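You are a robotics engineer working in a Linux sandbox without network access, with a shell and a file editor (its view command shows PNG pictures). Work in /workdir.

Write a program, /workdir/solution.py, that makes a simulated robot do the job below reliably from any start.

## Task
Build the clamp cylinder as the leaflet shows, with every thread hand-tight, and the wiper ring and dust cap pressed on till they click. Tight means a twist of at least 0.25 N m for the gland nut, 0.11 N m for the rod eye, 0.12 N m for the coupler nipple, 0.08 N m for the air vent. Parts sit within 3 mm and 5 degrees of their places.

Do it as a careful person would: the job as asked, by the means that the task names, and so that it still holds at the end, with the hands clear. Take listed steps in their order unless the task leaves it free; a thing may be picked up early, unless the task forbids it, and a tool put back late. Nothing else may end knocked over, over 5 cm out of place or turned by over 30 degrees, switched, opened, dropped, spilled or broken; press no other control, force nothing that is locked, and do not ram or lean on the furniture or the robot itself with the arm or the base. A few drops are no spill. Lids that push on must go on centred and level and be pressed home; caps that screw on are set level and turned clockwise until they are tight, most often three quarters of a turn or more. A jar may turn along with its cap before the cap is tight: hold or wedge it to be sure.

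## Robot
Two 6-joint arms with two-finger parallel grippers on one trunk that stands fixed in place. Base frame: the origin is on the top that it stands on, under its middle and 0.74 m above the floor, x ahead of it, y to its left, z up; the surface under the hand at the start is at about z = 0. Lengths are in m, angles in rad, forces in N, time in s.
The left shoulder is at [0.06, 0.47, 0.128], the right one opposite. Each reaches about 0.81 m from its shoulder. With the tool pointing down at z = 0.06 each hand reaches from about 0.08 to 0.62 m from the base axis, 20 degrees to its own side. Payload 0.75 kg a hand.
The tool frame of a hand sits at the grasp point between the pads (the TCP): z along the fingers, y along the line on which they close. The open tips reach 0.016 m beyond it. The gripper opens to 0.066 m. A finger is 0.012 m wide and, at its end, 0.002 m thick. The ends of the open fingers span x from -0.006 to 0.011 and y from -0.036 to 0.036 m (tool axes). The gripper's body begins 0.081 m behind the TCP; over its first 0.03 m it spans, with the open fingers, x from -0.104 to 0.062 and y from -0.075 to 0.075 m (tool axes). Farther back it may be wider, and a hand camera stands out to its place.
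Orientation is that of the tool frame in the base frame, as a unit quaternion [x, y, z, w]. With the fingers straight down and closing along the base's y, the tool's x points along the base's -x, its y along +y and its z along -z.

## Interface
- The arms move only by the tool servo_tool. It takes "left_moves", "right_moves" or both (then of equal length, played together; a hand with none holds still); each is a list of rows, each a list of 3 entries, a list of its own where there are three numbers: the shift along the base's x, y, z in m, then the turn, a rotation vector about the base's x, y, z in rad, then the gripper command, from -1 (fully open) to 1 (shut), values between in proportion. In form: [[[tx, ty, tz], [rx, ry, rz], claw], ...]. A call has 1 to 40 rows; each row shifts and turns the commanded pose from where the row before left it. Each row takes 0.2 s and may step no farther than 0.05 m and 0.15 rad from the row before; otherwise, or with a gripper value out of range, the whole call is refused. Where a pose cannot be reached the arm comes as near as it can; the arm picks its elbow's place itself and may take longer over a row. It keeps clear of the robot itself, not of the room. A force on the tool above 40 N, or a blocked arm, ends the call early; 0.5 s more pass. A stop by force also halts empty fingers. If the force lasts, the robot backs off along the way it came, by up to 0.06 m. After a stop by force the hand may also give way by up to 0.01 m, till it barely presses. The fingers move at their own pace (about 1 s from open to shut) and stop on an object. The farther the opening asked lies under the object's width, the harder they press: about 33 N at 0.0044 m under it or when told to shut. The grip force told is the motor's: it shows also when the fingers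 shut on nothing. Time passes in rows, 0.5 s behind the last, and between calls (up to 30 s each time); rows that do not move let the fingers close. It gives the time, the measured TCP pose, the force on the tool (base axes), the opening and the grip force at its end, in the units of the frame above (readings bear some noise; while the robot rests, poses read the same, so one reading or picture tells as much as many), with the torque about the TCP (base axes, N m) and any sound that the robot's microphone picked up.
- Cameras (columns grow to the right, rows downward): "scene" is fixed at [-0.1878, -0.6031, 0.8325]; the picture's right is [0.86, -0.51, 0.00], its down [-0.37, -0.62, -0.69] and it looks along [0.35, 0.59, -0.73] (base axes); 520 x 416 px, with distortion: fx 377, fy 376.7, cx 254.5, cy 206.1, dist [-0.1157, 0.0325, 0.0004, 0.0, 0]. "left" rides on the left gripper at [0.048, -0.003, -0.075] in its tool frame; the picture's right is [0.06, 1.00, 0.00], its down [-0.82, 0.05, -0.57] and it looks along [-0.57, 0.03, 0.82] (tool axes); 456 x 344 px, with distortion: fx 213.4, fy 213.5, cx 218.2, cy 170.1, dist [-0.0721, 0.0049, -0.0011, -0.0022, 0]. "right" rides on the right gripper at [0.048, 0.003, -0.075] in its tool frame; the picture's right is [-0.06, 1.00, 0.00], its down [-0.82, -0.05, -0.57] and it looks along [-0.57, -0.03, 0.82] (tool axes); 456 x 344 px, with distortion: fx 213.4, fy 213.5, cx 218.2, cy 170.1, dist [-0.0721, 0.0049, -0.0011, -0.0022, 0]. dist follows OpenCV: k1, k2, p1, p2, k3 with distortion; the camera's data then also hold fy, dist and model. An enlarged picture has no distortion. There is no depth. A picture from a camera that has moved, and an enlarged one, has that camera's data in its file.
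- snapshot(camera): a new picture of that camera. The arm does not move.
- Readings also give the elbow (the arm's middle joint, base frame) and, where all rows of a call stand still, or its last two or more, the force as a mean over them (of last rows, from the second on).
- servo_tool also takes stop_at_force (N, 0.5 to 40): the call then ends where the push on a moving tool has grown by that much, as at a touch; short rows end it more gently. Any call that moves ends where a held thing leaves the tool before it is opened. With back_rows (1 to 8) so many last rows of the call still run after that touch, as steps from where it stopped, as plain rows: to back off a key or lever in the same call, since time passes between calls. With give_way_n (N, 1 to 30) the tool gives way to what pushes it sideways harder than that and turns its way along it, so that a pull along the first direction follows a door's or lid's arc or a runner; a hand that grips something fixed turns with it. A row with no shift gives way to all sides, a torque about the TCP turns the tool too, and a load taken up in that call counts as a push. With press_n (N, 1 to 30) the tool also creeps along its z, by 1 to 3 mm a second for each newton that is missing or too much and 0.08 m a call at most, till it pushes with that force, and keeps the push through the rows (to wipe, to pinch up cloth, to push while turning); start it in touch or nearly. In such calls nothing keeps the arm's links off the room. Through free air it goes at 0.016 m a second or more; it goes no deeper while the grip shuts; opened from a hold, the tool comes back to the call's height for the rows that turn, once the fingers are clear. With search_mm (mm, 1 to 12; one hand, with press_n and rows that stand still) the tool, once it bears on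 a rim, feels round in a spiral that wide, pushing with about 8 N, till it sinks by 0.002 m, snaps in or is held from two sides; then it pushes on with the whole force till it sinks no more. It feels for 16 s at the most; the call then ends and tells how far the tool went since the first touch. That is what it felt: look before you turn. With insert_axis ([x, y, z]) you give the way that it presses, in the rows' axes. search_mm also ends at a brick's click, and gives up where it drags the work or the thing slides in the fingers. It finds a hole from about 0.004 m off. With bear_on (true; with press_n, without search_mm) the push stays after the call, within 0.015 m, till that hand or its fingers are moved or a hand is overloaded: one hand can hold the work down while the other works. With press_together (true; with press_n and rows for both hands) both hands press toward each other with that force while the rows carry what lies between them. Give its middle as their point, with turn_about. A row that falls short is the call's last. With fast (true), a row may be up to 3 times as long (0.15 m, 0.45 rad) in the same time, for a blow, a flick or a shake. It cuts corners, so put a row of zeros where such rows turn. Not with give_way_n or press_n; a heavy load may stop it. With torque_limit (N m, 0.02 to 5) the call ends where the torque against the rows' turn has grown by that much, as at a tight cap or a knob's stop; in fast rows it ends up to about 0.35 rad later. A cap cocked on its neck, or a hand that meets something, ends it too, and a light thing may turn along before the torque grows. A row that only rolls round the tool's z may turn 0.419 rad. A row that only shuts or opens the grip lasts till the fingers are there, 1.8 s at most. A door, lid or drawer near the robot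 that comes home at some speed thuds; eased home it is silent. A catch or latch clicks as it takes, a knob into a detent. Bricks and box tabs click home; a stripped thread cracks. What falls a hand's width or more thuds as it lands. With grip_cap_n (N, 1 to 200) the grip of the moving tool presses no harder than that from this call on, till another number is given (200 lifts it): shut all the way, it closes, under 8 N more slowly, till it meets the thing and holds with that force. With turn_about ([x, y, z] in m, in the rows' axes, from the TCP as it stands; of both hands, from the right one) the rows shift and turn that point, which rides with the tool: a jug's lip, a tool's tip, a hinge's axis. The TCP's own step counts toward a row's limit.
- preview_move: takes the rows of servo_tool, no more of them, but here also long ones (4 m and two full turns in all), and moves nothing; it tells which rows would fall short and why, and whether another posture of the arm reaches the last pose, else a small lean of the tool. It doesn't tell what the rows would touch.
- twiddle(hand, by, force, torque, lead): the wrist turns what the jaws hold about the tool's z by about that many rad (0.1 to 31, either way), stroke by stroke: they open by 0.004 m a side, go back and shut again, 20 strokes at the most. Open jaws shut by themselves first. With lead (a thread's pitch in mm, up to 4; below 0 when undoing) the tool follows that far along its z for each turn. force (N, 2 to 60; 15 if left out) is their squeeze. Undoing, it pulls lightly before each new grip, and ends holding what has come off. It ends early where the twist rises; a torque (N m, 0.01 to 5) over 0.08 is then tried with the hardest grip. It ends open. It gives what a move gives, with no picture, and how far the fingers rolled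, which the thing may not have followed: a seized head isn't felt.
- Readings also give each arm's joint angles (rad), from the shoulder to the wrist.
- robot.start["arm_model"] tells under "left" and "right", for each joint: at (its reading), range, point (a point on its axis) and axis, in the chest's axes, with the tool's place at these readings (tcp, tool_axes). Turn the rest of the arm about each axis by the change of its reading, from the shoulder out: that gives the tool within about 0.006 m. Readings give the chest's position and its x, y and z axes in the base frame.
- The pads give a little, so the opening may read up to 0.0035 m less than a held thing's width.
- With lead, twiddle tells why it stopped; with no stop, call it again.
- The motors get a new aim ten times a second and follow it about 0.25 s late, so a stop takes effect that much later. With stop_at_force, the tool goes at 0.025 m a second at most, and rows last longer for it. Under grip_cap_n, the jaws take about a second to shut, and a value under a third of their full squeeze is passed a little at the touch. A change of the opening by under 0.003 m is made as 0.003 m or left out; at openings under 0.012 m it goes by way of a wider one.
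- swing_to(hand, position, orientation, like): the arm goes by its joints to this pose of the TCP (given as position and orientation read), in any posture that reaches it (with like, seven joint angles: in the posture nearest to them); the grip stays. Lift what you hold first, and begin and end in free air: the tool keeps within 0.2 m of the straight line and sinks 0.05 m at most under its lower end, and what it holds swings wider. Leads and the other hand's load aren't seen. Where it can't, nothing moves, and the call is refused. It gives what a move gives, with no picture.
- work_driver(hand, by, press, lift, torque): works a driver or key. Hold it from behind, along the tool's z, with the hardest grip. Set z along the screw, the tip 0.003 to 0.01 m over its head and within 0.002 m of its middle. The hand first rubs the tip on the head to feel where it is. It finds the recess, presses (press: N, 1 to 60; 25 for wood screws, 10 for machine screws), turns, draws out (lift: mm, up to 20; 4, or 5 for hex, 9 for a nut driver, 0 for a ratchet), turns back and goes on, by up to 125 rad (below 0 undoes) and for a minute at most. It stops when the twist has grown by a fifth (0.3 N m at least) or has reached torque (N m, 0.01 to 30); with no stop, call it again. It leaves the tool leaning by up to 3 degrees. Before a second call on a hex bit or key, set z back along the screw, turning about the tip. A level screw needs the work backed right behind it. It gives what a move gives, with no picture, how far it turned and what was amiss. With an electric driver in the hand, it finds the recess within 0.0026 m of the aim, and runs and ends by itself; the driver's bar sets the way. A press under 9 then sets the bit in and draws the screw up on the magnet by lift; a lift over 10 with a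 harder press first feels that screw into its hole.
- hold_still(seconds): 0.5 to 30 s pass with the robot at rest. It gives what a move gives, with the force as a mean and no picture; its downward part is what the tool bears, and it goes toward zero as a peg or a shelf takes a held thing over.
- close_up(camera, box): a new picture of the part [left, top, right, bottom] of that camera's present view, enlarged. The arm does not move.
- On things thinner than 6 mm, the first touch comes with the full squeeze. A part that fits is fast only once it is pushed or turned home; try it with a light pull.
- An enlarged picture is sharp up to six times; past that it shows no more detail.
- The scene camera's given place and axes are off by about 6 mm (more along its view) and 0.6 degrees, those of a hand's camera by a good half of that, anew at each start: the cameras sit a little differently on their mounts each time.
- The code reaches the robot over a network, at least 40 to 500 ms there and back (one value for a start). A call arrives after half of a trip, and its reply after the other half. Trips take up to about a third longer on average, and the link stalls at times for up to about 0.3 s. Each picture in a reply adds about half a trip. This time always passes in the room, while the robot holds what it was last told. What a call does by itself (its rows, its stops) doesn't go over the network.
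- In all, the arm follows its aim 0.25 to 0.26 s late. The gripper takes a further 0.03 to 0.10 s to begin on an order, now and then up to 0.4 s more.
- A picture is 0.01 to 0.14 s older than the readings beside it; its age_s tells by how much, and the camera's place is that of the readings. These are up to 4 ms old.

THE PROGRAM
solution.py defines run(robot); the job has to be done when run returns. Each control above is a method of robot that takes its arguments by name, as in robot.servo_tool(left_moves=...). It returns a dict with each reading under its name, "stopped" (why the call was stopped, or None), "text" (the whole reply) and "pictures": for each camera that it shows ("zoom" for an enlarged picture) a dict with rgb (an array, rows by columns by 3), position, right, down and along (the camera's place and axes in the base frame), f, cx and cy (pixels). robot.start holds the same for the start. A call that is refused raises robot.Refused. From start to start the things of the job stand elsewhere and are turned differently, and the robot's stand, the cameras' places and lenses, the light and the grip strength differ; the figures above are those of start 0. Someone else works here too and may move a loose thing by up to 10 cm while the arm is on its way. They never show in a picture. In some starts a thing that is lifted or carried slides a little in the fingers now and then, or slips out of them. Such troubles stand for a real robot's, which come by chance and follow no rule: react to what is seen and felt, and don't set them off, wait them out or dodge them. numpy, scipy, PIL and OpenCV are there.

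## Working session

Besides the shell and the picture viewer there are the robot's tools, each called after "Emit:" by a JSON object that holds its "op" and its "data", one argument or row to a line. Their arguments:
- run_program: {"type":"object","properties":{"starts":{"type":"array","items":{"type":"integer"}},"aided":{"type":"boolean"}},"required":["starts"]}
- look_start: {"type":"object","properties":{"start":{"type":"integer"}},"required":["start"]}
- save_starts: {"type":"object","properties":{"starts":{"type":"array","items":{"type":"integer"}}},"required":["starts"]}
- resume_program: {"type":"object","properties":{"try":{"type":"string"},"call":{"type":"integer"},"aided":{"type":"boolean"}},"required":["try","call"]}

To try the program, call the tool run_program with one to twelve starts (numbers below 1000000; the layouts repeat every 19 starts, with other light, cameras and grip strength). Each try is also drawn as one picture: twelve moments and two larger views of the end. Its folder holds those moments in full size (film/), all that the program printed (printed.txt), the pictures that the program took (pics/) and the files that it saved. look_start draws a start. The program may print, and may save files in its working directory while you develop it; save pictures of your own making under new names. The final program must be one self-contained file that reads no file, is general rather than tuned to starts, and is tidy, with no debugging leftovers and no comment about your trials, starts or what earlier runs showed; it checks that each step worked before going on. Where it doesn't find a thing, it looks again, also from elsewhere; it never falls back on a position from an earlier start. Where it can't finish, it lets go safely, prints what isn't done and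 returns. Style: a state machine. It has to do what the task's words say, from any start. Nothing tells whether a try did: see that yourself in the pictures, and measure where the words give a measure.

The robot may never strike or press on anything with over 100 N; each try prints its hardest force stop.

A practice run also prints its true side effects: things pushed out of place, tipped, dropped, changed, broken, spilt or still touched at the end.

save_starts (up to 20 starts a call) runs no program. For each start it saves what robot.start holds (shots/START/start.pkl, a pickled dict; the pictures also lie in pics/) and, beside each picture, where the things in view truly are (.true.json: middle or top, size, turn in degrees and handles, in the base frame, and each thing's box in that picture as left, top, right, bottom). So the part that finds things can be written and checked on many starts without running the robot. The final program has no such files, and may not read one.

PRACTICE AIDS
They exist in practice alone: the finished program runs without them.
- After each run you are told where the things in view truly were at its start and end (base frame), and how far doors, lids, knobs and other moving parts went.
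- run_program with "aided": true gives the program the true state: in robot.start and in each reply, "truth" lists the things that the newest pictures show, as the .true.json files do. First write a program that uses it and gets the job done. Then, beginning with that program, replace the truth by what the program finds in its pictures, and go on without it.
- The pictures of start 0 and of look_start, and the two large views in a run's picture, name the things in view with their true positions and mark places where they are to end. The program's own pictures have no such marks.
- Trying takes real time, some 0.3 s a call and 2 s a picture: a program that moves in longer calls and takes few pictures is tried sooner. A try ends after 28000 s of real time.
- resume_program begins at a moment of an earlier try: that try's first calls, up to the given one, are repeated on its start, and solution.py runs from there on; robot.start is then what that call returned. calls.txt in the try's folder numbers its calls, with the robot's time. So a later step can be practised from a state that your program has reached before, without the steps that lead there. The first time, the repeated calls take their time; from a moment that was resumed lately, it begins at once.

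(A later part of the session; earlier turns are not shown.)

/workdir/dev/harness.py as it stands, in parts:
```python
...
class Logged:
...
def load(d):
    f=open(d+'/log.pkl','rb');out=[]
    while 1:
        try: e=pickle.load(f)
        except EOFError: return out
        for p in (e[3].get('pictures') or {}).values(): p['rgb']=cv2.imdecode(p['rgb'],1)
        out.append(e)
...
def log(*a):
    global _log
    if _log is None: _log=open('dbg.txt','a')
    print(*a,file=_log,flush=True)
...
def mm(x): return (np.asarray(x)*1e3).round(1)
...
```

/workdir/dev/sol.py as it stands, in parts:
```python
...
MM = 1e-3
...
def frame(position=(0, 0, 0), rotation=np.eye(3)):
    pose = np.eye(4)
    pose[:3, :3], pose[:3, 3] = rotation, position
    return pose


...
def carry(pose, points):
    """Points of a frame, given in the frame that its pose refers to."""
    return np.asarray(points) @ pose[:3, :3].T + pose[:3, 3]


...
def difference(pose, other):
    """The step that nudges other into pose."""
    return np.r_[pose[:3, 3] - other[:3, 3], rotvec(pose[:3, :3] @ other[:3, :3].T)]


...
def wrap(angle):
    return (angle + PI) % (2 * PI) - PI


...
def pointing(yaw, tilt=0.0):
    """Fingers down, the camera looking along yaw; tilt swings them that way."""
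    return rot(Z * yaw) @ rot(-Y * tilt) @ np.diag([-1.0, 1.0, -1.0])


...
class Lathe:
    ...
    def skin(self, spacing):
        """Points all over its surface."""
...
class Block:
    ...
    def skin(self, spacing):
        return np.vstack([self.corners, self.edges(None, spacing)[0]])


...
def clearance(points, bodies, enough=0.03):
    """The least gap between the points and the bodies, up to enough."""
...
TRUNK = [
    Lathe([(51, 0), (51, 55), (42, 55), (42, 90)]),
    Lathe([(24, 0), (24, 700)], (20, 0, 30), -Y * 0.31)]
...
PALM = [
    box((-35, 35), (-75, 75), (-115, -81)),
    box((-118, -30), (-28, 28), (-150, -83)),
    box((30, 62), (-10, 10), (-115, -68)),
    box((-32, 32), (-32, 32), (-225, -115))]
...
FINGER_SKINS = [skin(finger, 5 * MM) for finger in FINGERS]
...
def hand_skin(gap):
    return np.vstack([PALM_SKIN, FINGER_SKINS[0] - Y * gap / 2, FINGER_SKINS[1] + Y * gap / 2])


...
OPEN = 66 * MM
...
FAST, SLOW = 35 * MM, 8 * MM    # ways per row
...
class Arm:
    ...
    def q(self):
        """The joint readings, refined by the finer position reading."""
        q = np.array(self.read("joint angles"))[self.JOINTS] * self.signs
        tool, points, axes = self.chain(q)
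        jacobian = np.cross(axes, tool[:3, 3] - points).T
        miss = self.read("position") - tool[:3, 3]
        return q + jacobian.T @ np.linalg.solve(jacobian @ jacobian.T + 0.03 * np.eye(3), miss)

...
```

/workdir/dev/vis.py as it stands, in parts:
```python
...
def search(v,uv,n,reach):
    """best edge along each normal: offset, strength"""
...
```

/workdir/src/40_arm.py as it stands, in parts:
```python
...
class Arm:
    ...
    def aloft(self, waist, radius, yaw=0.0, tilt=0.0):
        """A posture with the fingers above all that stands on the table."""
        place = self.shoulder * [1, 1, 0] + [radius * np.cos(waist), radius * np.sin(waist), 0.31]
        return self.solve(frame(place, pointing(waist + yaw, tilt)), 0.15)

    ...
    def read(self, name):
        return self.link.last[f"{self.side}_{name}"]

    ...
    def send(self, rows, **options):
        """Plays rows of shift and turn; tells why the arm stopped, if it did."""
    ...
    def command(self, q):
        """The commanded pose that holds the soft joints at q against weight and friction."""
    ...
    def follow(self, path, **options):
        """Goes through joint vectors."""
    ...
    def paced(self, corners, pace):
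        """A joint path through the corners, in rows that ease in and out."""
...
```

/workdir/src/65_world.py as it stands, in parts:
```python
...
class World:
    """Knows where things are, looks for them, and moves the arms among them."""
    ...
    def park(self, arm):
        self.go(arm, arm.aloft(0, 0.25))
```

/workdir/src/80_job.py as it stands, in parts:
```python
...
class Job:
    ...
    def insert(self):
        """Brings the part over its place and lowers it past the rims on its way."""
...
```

Emit:
{"op": "run_program", "data": {
  "starts": [18],
  "aided": true
}}

```text
start 18: the program ran to its end; ended at 10 s after 57 calls; force stops 0; side effects: none; picture: runs/039_start18/film.png
truly, at the start (base frame, m): cylinder body middle [0.237, -0.069, 0.056], turned -25.0 degrees; piston rod middle [0.085, 0.034, 0.08], turned 169.0 degrees; stop tube middle [0.286, 0.18, 0.015], turned -157.0 degrees; return spring middle [0.303, 0.082, 0.027], turned 64.0 degrees; guide bush middle [0.219, 0.198, 0.011], turned -122.0 degrees; rod seal middle [0.179, 0.105, 0.004], turned -89.0 degrees; coupler nipple middle [0.232, 0.107, 0.011], turned -32.0 degrees; air vent middle [0.255, -0.388, 0.009], turned 174.0 degrees; dust cap middle [0.338, -0.187, 0.011], turned 115.0 degrees; gland nut middle [0.145, -0.355, 0.02], turned 26.0 degrees; wiper ring middle [0.09, -0.068, 0.006], turned -103.0 degrees; rod eye middle [0.219, -0.215, 0.011], turned 35.0 degrees; leaflet middle [0.483, 0.087, 0.133], turned -80.0 degrees; fitting holder middle [0.1, -0.225, 0.01], turned -90.0 degrees
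truly, at the end (base frame, m): cylinder body middle [0.237, -0.069, 0.056], turned -25.0 degrees; piston rod middle [0.085, 0.034, 0.08], turned 169.0 degrees; stop tube middle [0.286, 0.18, 0.015], turned -157.0 degrees; return spring middle [0.303, 0.082, 0.027], turned 64.0 degrees; guide bush middle [0.219, 0.198, 0.011], turned -122.0 degrees; rod seal middle [0.179, 0.105, 0.004], turned -89.0 degrees; coupler nipple middle [0.232, 0.107, 0.011], turned -32.0 degrees; air vent middle [0.255, -0.388, 0.009], turned 174.0 degrees; dust cap middle [0.338, -0.187, 0.011], turned 115.0 degrees; gland nut middle [0.145, -0.355, 0.02], turned 26.0 degrees; wiper ring middle [0.09, -0.068, 0.006], turned -103.0 degrees; rod eye middle [0.219, -0.215, 0.011], turned 35.0 degrees; leaflet middle [0.483, 0.087, 0.133], turned -80.0 degrees; fitting holder middle [0.1, -0.225, 0.01], turned -90.0 degrees
```

```bash
cd /workdir && head -c 2500 runs/039_start18/dbg.txt; echo; head -c 600 shots/0/pics/*scene*.true.json; ls shots | tr '\n' ' '
```

```text
{'stopped': None, 'text': "right hand would fall short: row 27, 28, 29, 30, 31, 32, 33, 34, 35, 36, 37, 38 (row 27: the arm would meet the robot's body; short by 0.008 m and 0.0 rad; no clear posture reaches the last pose from here)", 'right hand would fall short': "row 27, 28, 29, 30, 31, 32, 33, 34, 35, 36, 37, 38 (row 27: the arm would meet the robot's body; short by 0.008 m and 0.0 rad; no clear posture reaches the last pose from here)", 'truth': [{'name': 'cylinder body', 'centre': [0.237, -0.069, 0.056], 'size': [0.167, 0.076, 0.112], 'yaw': -25.0, 'tilt': 0, 'foot_top_z': [0.0, 0.112]}, {'name': 'piston rod', 'centre': [0.085, 0.034, 0.08], 'size': [0.039, 0.039, 0.159], 'yaw': 169.0, 'tilt': 0, 'foot_top_z': [0.0,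 0.159]}, {'name': 'stop tube', 'centre': [0.286, 0.18, 0.015], 'size': [0.026, 0.026, 0.03], 'yaw': -157.0, 'tilt': 0, 'foot_top_z': [0.0, 0.03]}, {'name': 'return spring', 'centre': [0.303, 0.082, 0.027], 'size': [0.036, 0.036, 0.053], 'yaw': 64.0, 'tilt': 0, 'foot_top_z': [0.0, 0.053]}, {'name': 'guide bush', 'centre': [0.219, 0.198, 0.011], 'size': [0.046, 0.046, 0.022], 'yaw': -122.0, 'tilt': 0, 'foot_top_z': [0.0, 0.022]}, {'name': 'rod seal', 'centre': [0.179, 0.105, 0.004], 'size': [0.03, 0.03, 0.008], 'yaw': -89.0, 'tilt': 0, 'foot_top_z': [0.0, 0.008]}, {'name': 'coupler nipple', 'centre': [0.232, 0.107, 0.011], 'size': [0.025, 0.022, 0.04], 'yaw': -32.0, 'tilt': 90, 'foot_top_z': [0.0, 0.022]}, {'name': 'air vent', 'centre': [0.255, -0.388, 0.009], 'size': [0.02, 0.017, 0.03], 'yaw': 174.0, 'tilt': 90, 'foot_top_z': [0.0, 0.017]}, {'name': 'dust cap', 'centre': [0.338, -0.187, 0.011], 'size': [0.023, 0.023, 0.022], 'yaw': 115.0, 'tilt': 0, 'foot_top_z': [0.0, 0.023]}, {'name': 'gland nut', 'centre': [0.145, -0.355, 0.02], 'size': [0.058, 0.058, 0.039], 'yaw': 26.0, 'tilt': 0, 'foot_top_z': [0.0, 0.039]}, {'name': 'wiper ring', 'centre': [0.09, -0.068, 0.006], 'size': [0.035, 0.035, 0.012], 'yaw': -103.0, 'tilt': 0, 'foot_top_z': [0.0, 0.012]}, {'name': 'rod eye', 'centre': [0.219, -0.215, 0.011], 'size': [0.034, 0.024, 0.052], 'yaw': 35.0, 'tilt': 97, 'foot_top_z': [-0.004, 0.026]}, {'name': 'leaflet', 'centre': [0.483, 0.087, 0.133], 'size': [0.42, 0.193, 0.265], 'yaw': -80.0, 'tilt': 0, 'foot_top_z': [0.0, 0.265]}, {'name': 'fitting holder', 'centre': [0.1, -0.225, 0.01], 'size': [0.11, 0.052, 0.02], 'yaw': -90.0, 'tilt': 0, 'foot_top_z': [0.0, 0.02]}], 'pictures': {}}
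0.03 0 0 right hand would fall short: row 27, 28, 29, 30, 
{"time_s": 0.0, "things": [{"name": "cylinder body", "centre": [0.146, 0.085, 0.056], "size": [0.167, 0.076, 0.112], "yaw": 169.0, "tilt": 0, "foot_top_z": [0.0, 0.112], "box": [200, 183, 258, 232]}, {"name": "piston rod", "centre": [0.275, 0.22, 0.08], "size": [0.039, 0.039, 0.159], "yaw": 23.0, "tilt": 0, "foot_top_z": [0.0, 0.159], "box": [238, 137, 250, 179]}, {"name": "stop tube", "centre": [0.133, 0.175, 0.015], "size": [0.026, 0.026, 0.03], "yaw": 11.0, "tilt": 0, "foot_top_z": [0.0, 0.03], "box": [208, 190, 217, 203]}, {"name": "return spring", "centre": [0.21, 0.484, 0.027], "size": [0 1 10 11 12 13 14 15 16 17 18 2 3 4 5 6 7 8 9 
```

```bash
cd /workdir && python3 - <<'EOF'
import re,json,glob,numpy as np
for l in open('runs/039_start18/dbg.txt').read().split('\n')[1:]:
    if not l: continue
    z,roll,lean,t=l.split(' ',3)
    m=re.search(r'\(row (\d+): ([^;]*);',t)
    print(z,roll,lean,(round(.25-.005*(int(m[1])-5),3),m[2][-22:]) if m else t[:60],end=' | ' if lean!='0.87' or roll!='1.57' else '\n')
rows=[]
for f in sorted(glob.glob('shots/*/pics/*scene*.true.json')):
    s=int(f.split('/')[1]);d=json.load(open(f))['things']
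    for t in d:
        p=np.array(t['centre'])
        r=min(np.hypot(p[0]-.06,p[1]-y) for y in(.47,-.47))
        if r<.2 and s<19: rows.append((round(float(r),3),s,t['name']))
print(sorted(rows))
EOF
```

```text
0.03 0 0 (0.14, " meet the robot's body") | 0.03 0 0.3 (0.16, " meet the robot's body") | 0.03 0 -0.3 (0.13, " meet the robot's body") | 0.03 0 0.87 (0.225, " meet the robot's body") | 0.03 0.3 0 (0.155, " meet the robot's body") | 0.03 0.6 0 (0.175, " meet the robot's body") | 0.03 1 0 (0.185, " meet the robot's body") | 0.03 1.57 0 (0.18, " meet the robot's body") | 0.03 2.2 0 (0.18, " meet the robot's body") | 0.03 2.9 0 (0.14, " meet the robot's body") | 0.03 -0.5 0 (0.155, " meet the robot's body") | 0.03 -1.57 0 (0.18, " meet the robot's body") | 0.03 2.9 0.87 (0.265, '(1 is at the shoulder)') | 0.03 1.57 0.87 (0.175, " meet the robot's body")
0.07 0 0 (0.13, " meet the robot's body") | 0.07 0 0.3 (0.135, " meet the robot's body") | 0.07 0 -0.3 (0.13, " meet the robot's body") | 0.07 0 0.87 (0.235, 'pose from this posture') | 0.07 0.3 0 (0.14, " meet the robot's body") | 0.07 0.6 0 (0.155, " meet the robot's body") | 0.07 1 0 (0.165, " meet the robot's body") | 0.07 1.57 0 (0.165, " meet the robot's body") | 0.07 2.2 0 (0.155, " meet the robot's body") | 0.07 2.9 0 (0.125, " meet the robot's body") | 0.07 -0.5 0 (0.14, " meet the robot's body") | 0.07 -1.57 0 (0.165, " meet the robot's body") | 0.07 2.9 0.87 (0.265, '(1 is at the shoulder)') | 0.07 1.57 0.87 (0.165, " meet the robot's body")
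0.15 0 0 every row is in reach | 0.15 0 0.3 every row is in reach | 0.15 0 -0.3 every row is in reach | 0.15 0 0.87 (0.16, 'pose from this posture') | 0.15 0.3 0 every row is in reach | 0.15 0.6 0 every row is in reach | 0.15 1 0 every row is in reach | 0.15 1.57 0 every row is in reach | 0.15 2.2 0 every row is in reach | 0.15 2.9 0 every row is in reach | 0.15 -0.5 0 every row is in reach | 0.15 -1.57 0 every row is in reach | 0.15 2.9 0.87 (0.265, '(1 is at the shoulder)') | 0.15 1.57 0.87 (0.105, " meet the robot's body")
0.3 0 0 every row is in reach | 0.3 0 0.3 every row is in reach | 0.3 0 -0.3 every row is in reach | 0.3 0 0.87 (0.16, 'pose from this posture') | 0.3 0.3 0 every row is in reach | 0.3 0.6 0 every row is in reach | 0.3 1 0 every row is in reach | 0.3 1.57 0 every row is in reach | 0.3 2.2 0 every row is in reach | 0.3 2.9 0 every row is in reach | 0.3 -0.5 0 every row is in reach | 0.3 -1.57 0 every row is in reach | 0.3 2.9 0.87 (0.265, '(1 is at the shoulder)') | 0.3 1.57 0.87 (0.15, '(1 is at the shoulder)')
[(0.126, 11, 'dust cap'), (0.134, 11, 'air vent'), (0.136, 4, 'coupler nipple'), (0.139, 13, 'stop tube'), (0.139, 15, 'stop tube'), (0.14, 2, 'dust cap'), (0.143, 4, 'rod eye'), (0.143, 6, 'piston rod'), (0.143, 18, 'gland nut'), (0.145, 3, 'rod seal'), (0.146, 0, 'air vent'), (0.146, 16, 'coupler nipple'), (0.149, 1, 'wiper ring'), (0.149, 10, 'gland nut'), (0.149, 10, 'return spring'), (0.151, 0, 'return spring'), (0.153, 7, 'wiper ring'), (0.156, 14, 'rod seal'), (0.164, 9, 'return spring'), (0.165, 2, 'piston rod'), (0.165, 7, 'stop tube'), (0.169, 3, 'coupler nipple'), (0.181, 5, 'air vent'), (0.183, 6, 'gland nut'), (0.185, 3, 'rod eye'), (0.187, 12, 'dust cap'), (0.188, 9, 'air vent'), (0.19, 16, 'piston rod'), (0.195, 12, 'fitting holder'),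 (0.197, 15, 'return spring'), (0.199, 1, 'dust cap')]
```

```bash
cd /workdir && cat > solution.py <<'EOF'
import sys,re; sys.path.insert(0,'/workdir/dev')
from drive import *
def run(robot):
    w=World(Logged(robot));out=[]
    for a,sg in((w.arms[1],1),(w.arms[0],-1)):
      a.follow(a.paced([a.q,a.aloft(a.q[0],.28),a.aloft(.8*sg,.25)],FAST))
      def P(r,z,roll,lean,waist): return frame(a.shoulder*[1,1,0]+[r*np.cos(waist),r*np.sin(waist),z],pointing(waist-roll,lean))
      here=frame(a.read('position'),Rotation.from_quat(a.read('orientation')).as_matrix())
      log('cmd-meas',mm(difference(a.command(a.q),here)))
      cases=[(wa,z,ro,le) for wa in((0,.8,1.5) if sg>0 else(-.8,)) for z in(.02,.045) for ro in(0,.3,-.3,.8,-.8,1.57,-1.57) for le in (0,-.3,-.6)]
      if sg>0: cases+=[(.8,z,ro,le) for z in(.02,.045) for ro,le in((0,-.9),(0,-.15),(0,-.45),(0,.3),(0,.6),(2.9,.3),(2.9,.6),(2.9,0),(1.57,.87),(-1.57,.87),(2.2,.87),(-2.2,.87),(1,.87),(-1,.87))]+[(.8,z,ro,0) for z in(.06,.08,.1,.12,.14) for ro in(0,1.57,-1.57)]
      for wa,z,roll,lean in cases:
        rs=np.arange(.215,.08,-.004)
        ps=[a.command(a.q),P(.28,.31,roll/2,0,wa),P(.3,.22,roll,lean/2,wa),P(.28,z,roll,lean,wa)]+[P(r,z,roll,lean,wa) for r in rs]
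        rows=[difference(b,c) for c,b in zip(ps,ps[1:])]
        r=robot.preview_move(**{a.side+'_moves':[[list(x[:3]),list(x[3:]),-1] for x in rows]})
        m=re.search(r'\(row (\d+): ([^;]*);',r['text'])
        out.append((a.side,wa,z,roll,lean,(rs[int(m[1])-4] if int(m[1])>3 else 1) if m else 0,m[2] if m else ''))
      w.park(a)
    pickle.dump(out,open('probe.pkl','wb'))
EOF
```

```text
(no output)
```

Emit:
{"op": "run_program", "data": {
  "starts": [18],
  "aided": true
}}

```text
start 18: the program ran to its end; ended at 40 s after 216 calls; force stops 0; side effects: none; picture: runs/040_start18/film.png
truly, at the start (base frame, m): cylinder body middle [0.237, -0.069, 0.056], turned -25.0 degrees; piston rod middle [0.085, 0.034, 0.08], turned 169.0 degrees; stop tube middle [0.286, 0.18, 0.015], turned -157.0 degrees; return spring middle [0.303, 0.082, 0.027], turned 64.0 degrees; guide bush middle [0.219, 0.198, 0.011], turned -122.0 degrees; rod seal middle [0.179, 0.105, 0.004], turned -89.0 degrees; coupler nipple middle [0.232, 0.107, 0.011], turned -32.0 degrees; air vent middle [0.255, -0.388, 0.009], turned 174.0 degrees; dust cap middle [0.338, -0.187, 0.011], turned 115.0 degrees; gland nut middle [0.145, -0.355, 0.02], turned 26.0 degrees; wiper ring middle [0.09, -0.068, 0.006], turned -103.0 degrees; rod eye middle [0.219, -0.215, 0.011], turned 35.0 degrees; leaflet middle [0.483, 0.087, 0.133], turned -80.0 degrees; fitting holder middle [0.1, -0.225, 0.01], turned -90.0 degrees
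truly, at the end (base frame, m): cylinder body middle [0.237, -0.069, 0.056], turned -25.0 degrees; piston rod middle [0.085, 0.034, 0.08], turned 169.0 degrees; stop tube middle [0.286, 0.18, 0.015], turned -157.0 degrees; return spring middle [0.303, 0.082, 0.027], turned 64.0 degrees; guide bush middle [0.219, 0.198, 0.011], turned -122.0 degrees; rod seal middle [0.179, 0.105, 0.004], turned -89.0 degrees; coupler nipple middle [0.232, 0.107, 0.011], turned -32.0 degrees; air vent middle [0.255, -0.388, 0.009], turned 174.0 degrees; dust cap middle [0.338, -0.187, 0.011], turned 115.0 degrees; gland nut middle [0.145, -0.355, 0.02], turned 26.0 degrees; wiper ring middle [0.09, -0.068, 0.006], turned -103.0 degrees; rod eye middle [0.219, -0.215, 0.011], turned 35.0 degrees; fitting holder middle [0.1, -0.225, 0.01], turned -90.0 degrees
```

```bash
cd /workdir && cat runs/040_start18/dbg.txt; python3 - <<'EOF'
import pickle,itertools
o=pickle.load(open('runs/040_start18/probe.pkl','rb'))
for k,g in itertools.groupby(o,key=lambda e:e[:3]):
    print(k,' '.join(f"{e[3]}/{e[4]}:{e[5]*1e3:.0f}{'' if 'body' in e[6] else '*'}" for e in g))
print({e[6] for e in o})
EOF
```

```text
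cmd-meas [ -1.9  -0.7   4.   10.3 -11.3   3.7]
cmd-meas [ -0.7   1.6   4.1 -10.8 -10.    1.7]
('right', 0, 0.02) 0/0:135 0/-0.3:119 0/-0.6:115 0.3/0:147 0.3/-0.3:131 0.3/-0.6:127 -0.3/0:147 -0.3/-0.3:131 -0.3/-0.6:123 0.8/0:171 0.8/-0.3:159 0.8/-0.6:147 -0.8/0:167 -0.8/-0.3:159 -0.8/-0.6:143 1.57/0:167 1.57/-0.3:179 1.57/-0.6:179 -1.57/0:167 -1.57/-0.3:175 -1.57/-0.6:179
('right', 0, 0.045) 0/0:127 0/-0.3:123 0/-0.6:123 0.3/0:143 0.3/-0.3:131 0.3/-0.6:135 -0.3/0:139 -0.3/-0.3:131 -0.3/-0.6:135 0.8/0:163 0.8/-0.3:155 0.8/-0.6:143 -0.8/0:163 -0.8/-0.3:151 -0.8/-0.6:143 1.57/0:167 1.57/-0.3:167 1.57/-0.6:167 -1.57/0:167 -1.57/-0.3:163 -1.57/-0.6:163
('right', 0.8, 0.02) 0/0:135 0/-0.3:119 0/-0.6:115 0.3/0:151 0.3/-0.3:131 0.3/-0.6:127 -0.3/0:139 -0.3/-0.3:119 -0.3/-0.6:119 0.8/0:175 0.8/-0.3:159 0.8/-0.6:147 -0.8/0:167 -0.8/-0.3:151 -0.8/-0.6:143 1.57/0:175 1.57/-0.3:175 1.57/-0.6:175 -1.57/0:175 -1.57/-0.3:175 -1.57/-0.6:171
('right', 0.8, 0.045) 0/0:127 0/-0.3:123 0/-0.6:127 0.3/0:139 0.3/-0.3:135 0.3/-0.6:139 -0.3/0:131 -0.3/-0.3:127 -0.3/-0.6:131 0.8/0:167 0.8/-0.3:155 0.8/-0.6:151 -0.8/0:159 -0.8/-0.3:147 -0.8/-0.6:147 1.57/0:171 1.57/-0.3:171 1.57/-0.6:171 -1.57/0:171 -1.57/-0.3:171 -1.57/-0.6:171
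('right', 1.5, 0.02) 0/0:131 0/-0.3:115 0/-0.6:111 0.3/0:139 0.3/-0.3:123 0.3/-0.6:115 -0.3/0:143 -0.3/-0.3:127 -0.3/-0.6:123 0.8/0:155 0.8/-0.3:147 0.8/-0.6:135 -0.8/0:167 -0.8/-0.3:155 -0.8/-0.6:143 1.57/0:167 1.57/-0.3:163 1.57/-0.6:171 -1.57/0:167 -1.57/-0.3:179 -1.57/-0.6:179
('right', 1.5, 0.045) 0/0:127 0/-0.3:119 0/-0.6:123 0.3/0:131 0.3/-0.3:119 0.3/-0.6:123 -0.3/0:139 -0.3/-0.3:127 -0.3/-0.6:131 0.8/0:151 0.8/-0.3:143 0.8/-0.6:135 -0.8/0:163 -0.8/-0.3:151 -0.8/-0.6:143 1.57/0:163 1.57/-0.3:163 1.57/-0.6:159 -1.57/0:163 -1.57/-0.3:163 -1.57/-0.6:163
('right', 0.8, 0.02) 0/-0.9:115 0/-0.15:127 0/-0.45:119 0/0.3:195 0/0.6:211 2.9/0.3:115 2.9/0.6:111 2.9/0:155 1.57/0.87:167 -1.57/0.87:179 2.2/0.87:143 -2.2/0.87:147 1/0.87:207 -1/0.87:215
('right', 0.8, 0.045) 0/-0.9:127 0/-0.15:123 0/-0.45:127 0/0.3:147 0/0.6:211 2.9/0.3:115 2.9/0.6:123 2.9/0:135 1.57/0.87:167 -1.57/0.87:171 2.2/0.87:147 -2.2/0.87:151 1/0.87:207 -1/0.87:211
('right', 0.8, 0.06) 0/0:123 1.57/0:163 -1.57/0:167
('right', 0.8, 0.08) 0/0:123 1.57/0:155 -1.57/0:155
('right', 0.8, 0.1) 0/0:119 1.57/0:147 -1.57/0:147
('right', 0.8, 0.12) 0/0:0* 1.57/0:99 -1.57/0:95
('right', 0.8, 0.14) 0/0:0* 1.57/0:0* -1.57/0:0*
('left', -0.8, 0.02) 0/0:135 0/-0.3:119 0/-0.6:115 0.3/0:139 0.3/-0.3:123 0.3/-0.6:119 -0.3/0:147 -0.3/-0.3:131 -0.3/-0.6:127 0.8/0:167 0.8/-0.3:151 0.8/-0.6:143 -0.8/0:175 -0.8/-0.3:159 -0.8/-0.6:147 1.57/0:175 1.57/-0.3:171 1.57/-0.6:171 -1.57/0:171 -1.57/-0.3:171 -1.57/-0.6:175
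('left', -0.8, 0.045) 0/0:127 0/-0.3:123 0/-0.6:127 0.3/0:131 0.3/-0.3:127 0.3/-0.6:131 -0.3/0:139 -0.3/-0.3:135 -0.3/-0.6:139 0.8/0:159 0.8/-0.3:147 0.8/-0.6:147 -0.8/0:167 -0.8/-0.3:155 -0.8/-0.6:151 1.57/0:171 1.57/-0.3:171 1.57/-0.6:167 -1.57/0:171 -1.57/-0.3:167 -1.57/-0.6:167
{"the arm would meet the robot's body", ''}
```

```bash
cd /workdir && cat > dev/t30.py <<'EOF'
import sys,pickle;sys.path.insert(0,'/workdir/dev')
from sol import *
from scipy.optimize import least_squares
o=[e for e in pickle.load(open('/workdir/runs/040_start18/probe.pkl','rb')) if 0<e[5]<.21]
def P(r,z,roll,lean,waist): return frame([r*np.cos(waist),r*np.sin(waist),z],pointing(waist-roll,lean))
groups={'palm':skin(PALM[:1],6*MM),'cam':skin(PALM[2:3],6*MM),'wrist':skin(PALM[3:],8*MM),'fing':np.vstack([FINGER_SKINS[0]-Y*.033,FINGER_SKINS[1]+Y*.033])}
Ts=[P(e[5]+.002,e[2],e[3],e[4],e[1]) for e in o]
zs=np.array([0,40,80,120,160,180,200,220,240,400])*MM
for use in(['palm','fing'],['palm','fing','cam'],['palm','fing','cam','wrist'],['palm','cam']):
    pts=np.vstack([groups[k] for k in use]);W=[carry(T,pts) for T in Ts]
    def res(x):
        return np.r_[[(np.hypot(w[:,0],w[:,1])-np.interp(w[:,2],zs,np.r_[x,0]*MM)).min()*1e3 for w in W],.03*np.diff(x)]
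    r=least_squares(res,np.array([90,90,95,95,95,90,80,60,30.]),loss='soft_l1',f_scale=3)
    f=r.fun[:len(o)];print(use,r.x.round(),f.std().round(1),np.percentile(f,[0,5,50,95,100]).round(1))
    print('   ',[(e[1:5],round(x)) for e,x in zip(o,f) if abs(x)>9])
EOF
python3 dev/t30.py
```

```text
['palm', 'fing'] [ 99. 115. 105.  98.  83.  76.  59.  55.  35.] 6.7 [-41.2  -9.1  -0.1   7.9  31.9]
    [((0.8, 0.02, 0.3, 0), 10), ((0.8, 0.02, -0.3, -0.3), -10), ((1.5, 0.02, 0.8, 0), -18), ((1.5, 0.02, 0.8, -0.6), -11), ((1.5, 0.02, 1.57, -0.3), -10), ((1.5, 0.045, 0.3, -0.3), -12), ((1.5, 0.045, 0.3, -0.6), -11), ((1.5, 0.045, 0.8, 0), -16), ((1.5, 0.045, 0.8, -0.6), -13), ((0.8, 0.02, 0, 0.3), 32), ((0.8, 0.02, 2.9, 0), 16), ((0.8, 0.02, -1.57, 0.87), 12), ((0.8, 0.02, 1, 0.87), -9), ((0.8, 0.045, -1.57, 0.87), 9), ((0.8, 0.1, 0, 0), 11), ((0.8, 0.12, 1.57, 0), -37), ((0.8, 0.12, -1.57, 0), -41)]
['palm', 'fing', 'cam'] [ 99. 115.  92.  93.  81.  73.  62.  59.  30.] 9.9 [-39.6 -21.9  -0.2  10.3  24.6]
    [((0, 0.02, 0, 0), -18), ((0, 0.02, 0, -0.3), -11), ((0, 0.02, 1.57, -0.3), 13), ((0, 0.02, 1.57, -0.6), 14), ((0, 0.02, -1.57, -0.6), 14), ((0, 0.045, 0, 0), -26), ((0, 0.045, 0.3, 0), -10), ((0, 0.045, -0.3, 0), -14), ((0.8, 0.02, 0, 0), -18), ((0.8, 0.02, 0, -0.3), -11), ((0.8, 0.02, -0.3, 0), -14), ((0.8, 0.02, -0.3, -0.3), -12), ((0.8, 0.02, 0.8, 0), 9), ((0.8, 0.02, 1.57, 0), 9), ((0.8, 0.02, 1.57, -0.6), 10), ((0.8, 0.02, -1.57, 0), 9), ((0.8, 0.045, 0, 0), -26), ((0.8, 0.045, 0.3, 0), -14), ((0.8, 0.045, -0.3, 0), -22), ((0.8, 0.045, 1.57, -0.6), 10), ((0.8, 0.045, -1.57, -0.6), 10), ((1.5, 0.02, 0, 0), -22), ((1.5, 0.02, 0, -0.3), -15), ((1.5, 0.02, 0.3, 0), -14), ((1.5, 0.02, -0.3, 0), -10), ((1.5, 0.02, 0.8, 0), -10), ((1.5, 0.02, 0.8, -0.6), -10), ((1.5, 0.02,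 -1.57, -0.3), 13), ((1.5, 0.02, -1.57, -0.6), 14), ((1.5, 0.045, 0, 0), -26), ((1.5, 0.045, 0.3, 0), -22), ((1.5, 0.045, 0.3, -0.3), -12), ((1.5, 0.045, 0.3, -0.6), -11), ((1.5, 0.045, -0.3, 0), -14), ((1.5, 0.045, 0.8, 0), -12), ((1.5, 0.045, 0.8, -0.6), -13), ((0.8, 0.02, 0, -0.15), -15), ((0.8, 0.02, 0, 0.3), 11), ((0.8, 0.02, 2.9, 0), 25), ((0.8, 0.02, -1.57, 0.87), 15), ((0.8, 0.045, 0, -0.15), -19), ((0.8, 0.045, 0, 0.3), -33), ((0.8, 0.045, 1.57, 0.87), 10), ((0.8, 0.045, -1.57, 0.87), 13), ((0.8, 0.06, 0, 0), -28), ((0.8, 0.08, 0, 0), -22), ((0.8, 0.1, 0, 0), -19), ((0.8, 0.12, 1.57, 0), -36), ((0.8, 0.12, -1.57, 0), -40), ((-0.8, 0.02, 0, 0), -18), ((-0.8, 0.02, 0, -0.3), -11), ((-0.8, 0.02, 0.3, 0), -14), ((-0.8, 0.02, -0.8, 0), 9), ((-0.8, 0.02, 1.57, 0), 9), ((-0.8, 0.02, -1.57, -0.6), 10), ((-0.8, 0.045, 0, 0), -26), ((-0.8, 0.045, 0.3, 0), -22), ((-0.8, 0.045, -0.3, 0), -14)]
['palm', 'fing', 'cam', 'wrist'] [ 99. 115.  92.  93.  81.  73.  62.  59.  30.] 9.9 [-39.6 -21.9  -0.2  10.3  24.6]
    [((0, 0.02, 0, 0), -18), ((0, 0.02, 0, -0.3), -11), ((0, 0.02, 1.57, -0.3), 13), ((0, 0.02, 1.57, -0.6), 14), ((0, 0.02, -1.57, -0.6), 14), ((0, 0.045, 0, 0), -26), ((0, 0.045, 0.3, 0), -10), ((0, 0.045, -0.3, 0), -14), ((0.8, 0.02, 0, 0), -18), ((0.8, 0.02, 0, -0.3), -11), ((0.8, 0.02, -0.3, 0), -14), ((0.8, 0.02, -0.3, -0.3), -12), ((0.8, 0.02, 0.8, 0), 9), ((0.8, 0.02, 1.57, 0), 9), ((0.8, 0.02, 1.57, -0.6), 10), ((0.8, 0.02, -1.57, 0), 9), ((0.8, 0.045, 0, 0), -26), ((0.8, 0.045, 0.3, 0), -14), ((0.8, 0.045, -0.3, 0), -22), ((0.8, 0.045, 1.57, -0.6), 10), ((0.8, 0.045, -1.57, -0.6), 10), ((1.5, 0.02, 0, 0), -22), ((1.5, 0.02, 0, -0.3), -15), ((1.5, 0.02, 0.3, 0), -14), ((1.5, 0.02, -0.3, 0), -10), ((1.5, 0.02, 0.8, 0), -10), ((1.5, 0.02, 0.8, -0.6), -10), ((1.5,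 0.02, -1.57, -0.3), 13), ((1.5, 0.02, -1.57, -0.6), 14), ((1.5, 0.045, 0, 0), -26), ((1.5, 0.045, 0.3, 0), -22), ((1.5, 0.045, 0.3, -0.3), -12), ((1.5, 0.045, 0.3, -0.6), -11), ((1.5, 0.045, -0.3, 0), -14), ((1.5, 0.045, 0.8, 0), -12), ((1.5, 0.045, 0.8, -0.6), -13), ((0.8, 0.02, 0, -0.15), -15), ((0.8, 0.02, 0, 0.3), 11), ((0.8, 0.02, 2.9, 0), 25), ((0.8, 0.02, -1.57, 0.87), 15), ((0.8, 0.045, 0, -0.15), -19), ((0.8, 0.045, 0, 0.3), -33), ((0.8, 0.045, 1.57, 0.87), 10), ((0.8, 0.045, -1.57, 0.87), 13), ((0.8, 0.06, 0, 0), -28), ((0.8, 0.08, 0, 0), -22), ((0.8, 0.1, 0, 0), -19), ((0.8, 0.12, 1.57, 0), -36), ((0.8, 0.12, -1.57, 0), -40), ((-0.8, 0.02, 0, 0), -18), ((-0.8, 0.02, 0, -0.3), -11), ((-0.8, 0.02, 0.3, 0), -14), ((-0.8, 0.02, -0.8, 0), 9), ((-0.8, 0.02, 1.57, 0), 9), ((-0.8, 0.02, -1.57, -0.6), 10), ((-0.8, 0.045, 0, 0), -26), ((-0.8, 0.045, 0.3, 0), -22), ((-0.8, 0.045, -0.3, 0), -14)]
['palm', 'cam'] [90. 90. 99. 99. 94. 87. 77. 60. 30.] 17.1 [-54.1 -27.6   0.2  29.2  47.1]
    [((0, 0.02, 0, 0), -24), ((0, 0.02, 0, -0.3), -17), ((0, 0.02, 0.3, 0), -11), ((0, 0.02, 0.3, -0.6), 15), ((0, 0.02, -0.3, 0), -11), ((0, 0.02, -0.3, -0.6), 11), ((0, 0.02, 0.8, -0.3), 12), ((0, 0.02, 0.8, -0.6), 26), ((0, 0.02, -0.8, -0.3), 12), ((0, 0.02, -0.8, -0.6), 23), ((0, 0.045, 0, 0), -32), ((0, 0.045, 0, -0.3), -12), ((0, 0.045, 0, -0.6), 16), ((0, 0.045, 0.3, 0), -15), ((0, 0.045, 0.3, -0.6), 25), ((0, 0.045, -0.3, 0), -19), ((0, 0.045, -0.3, -0.6), 25), ((0, 0.045, 0.8, -0.3), 10), ((0, 0.045, 0.8, -0.6), 24), ((0, 0.045, -0.8, -0.6), 24), ((0.8, 0.02, 0, 0), -24), ((0.8, 0.02, 0, -0.3), -17), ((0.8, 0.02, 0.3, -0.6), 15), ((0.8, 0.02, -0.3, 0), -19), ((0.8, 0.02, -0.3, -0.3), -18), ((0.8, 0.02, 0.8, -0.3), 12), ((0.8, 0.02, 0.8, -0.6), 26), ((0.8, 0.02, -0.8, -0.6), 23), ((0.8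, 0.045, 0, 0), -32), ((0.8, 0.045, 0, -0.3), -12), ((0.8, 0.045, 0, -0.6), 20), ((0.8, 0.045, 0.3, 0), -19), ((0.8, 0.045, 0.3, -0.6), 29), ((0.8, 0.045, -0.3, 0), -27), ((0.8, 0.045, -0.3, -0.6), 21), ((0.8, 0.045, 0.8, -0.3), 10), ((0.8, 0.045, 0.8, -0.6), 31), ((0.8, 0.045, -0.8, 0), -11), ((0.8, 0.045, -0.8, -0.6), 28), ((1.5, 0.02, 0, 0), -28), ((1.5, 0.02, 0, -0.3), -21), ((1.5, 0.02, 0.3, 0), -19), ((1.5, 0.02, 0.3, -0.3), -14), ((1.5, 0.02, -0.3, 0), -15), ((1.5, 0.02, -0.3, -0.3), -10), ((1.5, 0.02, -0.3, -0.6), 11), ((1.5, 0.02, 0.8, 0), -15), ((1.5, 0.02, 0.8, -0.6), 16), ((1.5, 0.02, -0.8, -0.6), 23), ((1.5, 0.045, 0, 0), -32), ((1.5, 0.045, 0, -0.3), -16), ((1.5, 0.045, 0, -0.6), 16), ((1.5, 0.045, 0.3, 0), -27), ((1.5, 0.045, 0.3, -0.3), -17), ((1.5, 0.045, 0.3, -0.6), 13), ((1.5, 0.045, -0.3, 0), -19), ((1.5, 0.045, -0.3, -0.6), 21), ((1.5, 0.045, 0.8, 0), -18), ((1.5, 0.045, 0.8, -0.6), 18), ((1.5, 0.045, -0.8, -0.6), 24), ((1.5, 0.045, 1.57, -0.6), -10), ((0.8, 0.02, 0, -0.9), 33), ((0.8, 0.02, 0, -0.15), -21), ((0.8, 0.02, 2.9, 0.6), 28), ((0.8, 0.02, 2.9, 0), 19), ((0.8, 0.02, -1.57, 0.87), 14), ((0.8, 0.02, 2.2, 0.87), 33), ((0.8, 0.02, -2.2, 0.87), 36), ((0.8, 0.045, 0, -0.9), 47), ((0.8, 0.045, 0, -0.15), -25), ((0.8, 0.045, 0, 0.3), -41), ((0.8, 0.045, 2.9, 0.6), 41), ((0.8, 0.045, 2.2, 0.87), 37), ((0.8, 0.045, -2.2, 0.87), 40), ((0.8, 0.06, 0, 0), -35), ((0.8, 0.08, 0, 0), -32), ((0.8, 0.08, 1.57, 0), -11), ((0.8, 0.08, -1.57, 0), -11), ((0.8, 0.1, 0, 0), -32), ((0.8, 0.1, 1.57, 0), -12), ((0.8, 0.1, -1.57, 0), -12), ((0.8, 0.12, 1.57, 0), -50), ((0.8, 0.12, -1.57, 0), -54), ((-0.8, 0.02, 0, 0), -24), ((-0.8, 0.02, 0, -0.3), -17), ((-0.8, 0.02, 0.3, 0), -19), ((-0.8, 0.02, 0.3, -0.3), -14), ((-0.8, 0.02, -0.3, 0), -11), ((-0.8, 0.02, -0.3, -0.6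), 15), ((-0.8, 0.02, 0.8, -0.6), 23), ((-0.8, 0.02, -0.8, -0.3), 12), ((-0.8, 0.02, -0.8, -0.6), 26), ((-0.8, 0.045, 0, 0), -32), ((-0.8, 0.045, 0, -0.3), -12), ((-0.8, 0.045, 0, -0.6), 20), ((-0.8, 0.045, 0.3, 0), -27), ((-0.8, 0.045, 0.3, -0.6), 21), ((-0.8, 0.045, -0.3, 0), -19), ((-0.8, 0.045, -0.3, -0.6), 29), ((-0.8, 0.045, 0.8, 0), -11), ((-0.8, 0.045, 0.8, -0.6), 28), ((-0.8, 0.045, -0.8, -0.3), 10), ((-0.8, 0.045, -0.8, -0.6), 31)]
```

```bash
cd /workdir && cat > solution.py <<'EOF'
import sys,re; sys.path.insert(0,'/workdir/dev')
from drive import *
def run(robot):
    w=World(Logged(robot));out=[]
    a=w.arms[1]
    a.follow(a.paced([a.q,a.aloft(a.q[0],.28),a.aloft(1.1,.3)],FAST))
    def P(r,z,yaw,lean,az): return frame([r*np.cos(az),r*np.sin(az),z],pointing(yaw,lean))
    cases=[(az,z,az+ya,0) for az in(0,-.8,-1.57) for z in(.02,.06,.12,.2,.28) for ya in(0,.8,1.57,2.35,3.14)]
    for az,z,yaw,lean in cases:
        rs=np.arange(.18,.01,-.005)[:35]
        yaw=wrap(yaw-1.2)+1.2
        ps=[a.command(a.q),P(.2,.31,(yaw+1.1)/2,0,az),P(.2,.25,yaw,lean/2,az),P(.2,z,yaw,lean,az)]+[P(r,z,yaw,lean,az) for r in rs]
        rows=[difference(b,c) for c,b in zip(ps,ps[1:])]
        r=robot.preview_move(**{a.side+'_moves':[[list(x[:3]),list(x[3:]),-1] for x in rows]})
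        m=re.search(r'\(row (\d+): ([^;]*);',r['text'])
        out.append((a.side,az,z,yaw,lean,(rs[int(m[1])-4] if int(m[1])>3 else 1) if m else 0,m[2] if m else ''))
    for claw in(-1,-.3,.3):
      for roll,lean in((0,-.3),(0,-.6),(.8,-.6),(.8,-.3)):
        def P(r,z,roll,lean,waist=.8): return frame(a.shoulder*[1,1,0]+[r*np.cos(waist),r*np.sin(waist),z],pointing(waist-roll,lean))
        a.claw=claw;a.send([np.zeros(6)]*2)
        rs=np.arange(.215,.08,-.004)
        ps=[a.command(a.q),P(.28,.31,roll/2,0),P(.3,.22,roll,lean/2),P(.28,.02,roll,lean)]+[P(r,.02,roll,lean) for r in rs]
        rows=[difference(b,c) for c,b in zip(ps,ps[1:])]
        r=robot.preview_move(**{a.side+'_moves':[[list(x[:3]),list(x[3:]),claw] for x in rows]})
        m=re.search(r'\(row (\d+): ([^;]*);',r['text'])
        log(claw,roll,lean,rs[int(m[1])-4] if m else None)
    pickle.dump(out,open('probe.pkl','wb'))
EOF
```

```text
(no output)
```

Emit:
{"op": "run_program", "data": {
  "starts": [18],
  "aided": true
}}

```text
start 18: the program ran to its end; ended at 28 s after 100 calls; force stops 0; side effects: none; picture: runs/041_start18/film.png
truly, at the start (base frame, m): cylinder body middle [0.237, -0.069, 0.056], turned -25.0 degrees; piston rod middle [0.085, 0.034, 0.08], turned 169.0 degrees; stop tube middle [0.286, 0.18, 0.015], turned -157.0 degrees; return spring middle [0.303, 0.082, 0.027], turned 64.0 degrees; guide bush middle [0.219, 0.198, 0.011], turned -122.0 degrees; rod seal middle [0.179, 0.105, 0.004], turned -89.0 degrees; coupler nipple middle [0.232, 0.107, 0.011], turned -32.0 degrees; air vent middle [0.255, -0.388, 0.009], turned 174.0 degrees; dust cap middle [0.338, -0.187, 0.011], turned 115.0 degrees; gland nut middle [0.145, -0.355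, 0.02], turned 26.0 degrees; wiper ring middle [0.09, -0.068, 0.006], turned -103.0 degrees; rod eye middle [0.219, -0.215, 0.011], turned 35.0 degrees; leaflet middle [0.483, 0.087, 0.133], turned -80.0 degrees; fitting holder middle [0.1, -0.225, 0.01], turned -90.0 degrees
truly, at the end (base frame, m): cylinder body middle [0.237, -0.069, 0.056], turned -25.0 degrees; piston rod middle [0.085, 0.034, 0.08], turned 169.0 degrees; stop tube middle [0.286, 0.18, 0.015], turned -157.0 degrees; return spring middle [0.303, 0.082, 0.027], turned 64.0 degrees; guide bush middle [0.219, 0.198, 0.011], turned -122.0 degrees; rod seal middle [0.179, 0.105, 0.004], turned -89.0 degrees; coupler nipple middle [0.232, 0.107, 0.011], turned -32.0 degrees; air vent middle [0.255, -0.388, 0.009], turned 174.0 degrees; dust cap middle [0.338, -0.187, 0.011], turned 115.0 degrees; gland nut middle [0.145, -0.355, 0.02], turned 26.0 degrees; wiper ring middle [0.09, -0.068, 0.006], turned -103.0 degrees; rod eye middle [0.219, -0.215, 0.011], turned 35.0 degrees; leaflet middle [0.483, 0.087, 0.133], turned -80.0 degrees; fitting holder middle [0.1, -0.225, 0.01], turned -90.0 degrees
```

```bash
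cd /workdir && cat runs/041_start18/dbg.txt | cut -c1-30 | tr '\n' ';'; echo; python3 - <<'EOF'
import pickle,itertools,sys
sys.path.insert(0,'dev')
from sol import *
o=pickle.load(open('runs/041_start18/probe.pkl','rb'))
core=np.vstack([skin(PALM[:1],6*MM),FINGER_SKINS[0]-Y*.033,FINGER_SKINS[1]+Y*.033])
def cl(e):
    az,z,yaw,r=e[1],e[2],e[3],e[5]+.0025
    T=frame([r*np.cos(az),r*np.sin(az),z],pointing(yaw,0))
    return f"({clearance(carry(T,core),[(TRUNK,np.eye(4))],1)*1e3:.0f},{clearance(carry(T,hand_skin(OPEN)),[(TRUNK,np.eye(4))],1)*1e3:.0f})"
for k,g in itertools.groupby(o,key=lambda e:e[:3]):
    print(k,' '.join(f"{wrap(e[3]-e[1]):.1f}:{e[5]*1e3:.0f}{'' if 'body' in e[6] else '*'}{cl(e)}" for e in g))
print({e[6] for e in o})
EOF
```

```text
-1 0 -0.3 0.11899999999999991;-1 0 -0.6 0.11499999999999991;-1 0.8 -0.6 0.1469999999999999;-1 0.8 -0.3 0.1589999999999999;-0.3 0 -0.3 0.1229999999999999;-0.3 0 -0.6 0.1189999999999999;-0.3 0.8 -0.6 0.13899999999999;-0.3 0.8 -0.3 0.15099999999999;0.3 0 -0.3 0.12299999999999991;0.3 0 -0.6 0.11899999999999991;0.3 0.8 -0.6 0.134999999999999;0.3 0.8 -0.3 0.146999999999999;
('right', 0, 0.02) 0.0:1000*(896,870) 0.8:1000*(859,859) 1.6:1000*(862,862) 2.4:1000*(860,838) 3.1:1000*(900,822)
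('right', 0, 0.06) 0.0:1000*(908,883) 0.8:1000*(871,871) 1.6:1000*(874,874) 2.4:1000*(872,851) 3.1:1000*(912,834)
('right', 0, 0.12) 0.0:1000*(925,899) 0.8:1000*(883,883) 1.6:1000*(886,886) 2.4:1000*(883,860) 3.1:1000*(926,843)
('right', 0, 0.2) 0.0:1000*(925,899) 0.8:1000*(883,883) 1.6:1000*(886,886) 2.4:1000*(883,860) 3.1:1000*(926,843)
('right', 0, 0.28) 0.0:1000*(925,899) 0.8:1000*(883,883) 1.6:1000*(886,886) 2.4:1000*(883,860) 3.1:1000*(926,843)
('right', -0.8, 0.02) 0.0:85(11,-2) 0.8:95(0,0) 1.6:100(1,1) 2.3:95(5,5) 3.1:120(46,-17)
('right', -0.8, 0.06) 0.0:65(15,-11) 0.8:80(-2,-2) 1.6:85(-2,-2) 2.3:75(-5,-5) 3.1:110(51,-18)
('right', -0.8, 0.12) 0.0:15(-17,-15) 0.8:40(-0,-4) 1.6:65(-8,-7) 2.3:60(-15,-15) 3.1:85(43,-22)
('right', -0.8, 0.2) 0.0:0*(-15,-15) 0.8:20(15,-13) 1.6:35(-15,-15) 2.3:40(-9,-9) 3.1:0*(-15,-15)
('right', -0.8, 0.28) 0.0:0*(3,3) 0.8:0*(26,-3) 1.6:0*(2,3) 2.3:0*(-11,-10) 3.1:0*(3,3)
('right', -1.57, 0.02) 0.0:1000*(925,899) 0.8:90(-4,-4) 1.6:100(1,1) 2.3:95(-0,-0) 3.1:130(56,-9)
('right', -1.57, 0.06) 0.0:1000*(925,899) 0.8:80(-2,-2) 1.6:90(-6,-6) 2.3:80(-19,-19) 3.1:125(51,-14)
('right', -1.57, 0.12) 0.0:1000*(925,899) 0.8:65(12,-7) 1.6:80(-16,-16) 2.3:85(-12,-12) 3.1:100(43,-16)
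('right', -1.57, 0.2) 0.0:1000*(925,899) 0.8:50(20,-9) 1.6:30(-4,-4) 2.3:70(-5,-5) 3.1:45(-12,-11)
('right', -1.57, 0.28) 0.0:1000*(925,899) 0.8:0*(4,4) 1.6:0*(25,-5) 2.3:30(-15,-15) 3.1:30(-13,-13)
{'joint 5 at its end (1 is at the shoulder)', "the arm would meet the robot's body", '', 'joint 6 at its end (1 is at the shoulder)'}
```

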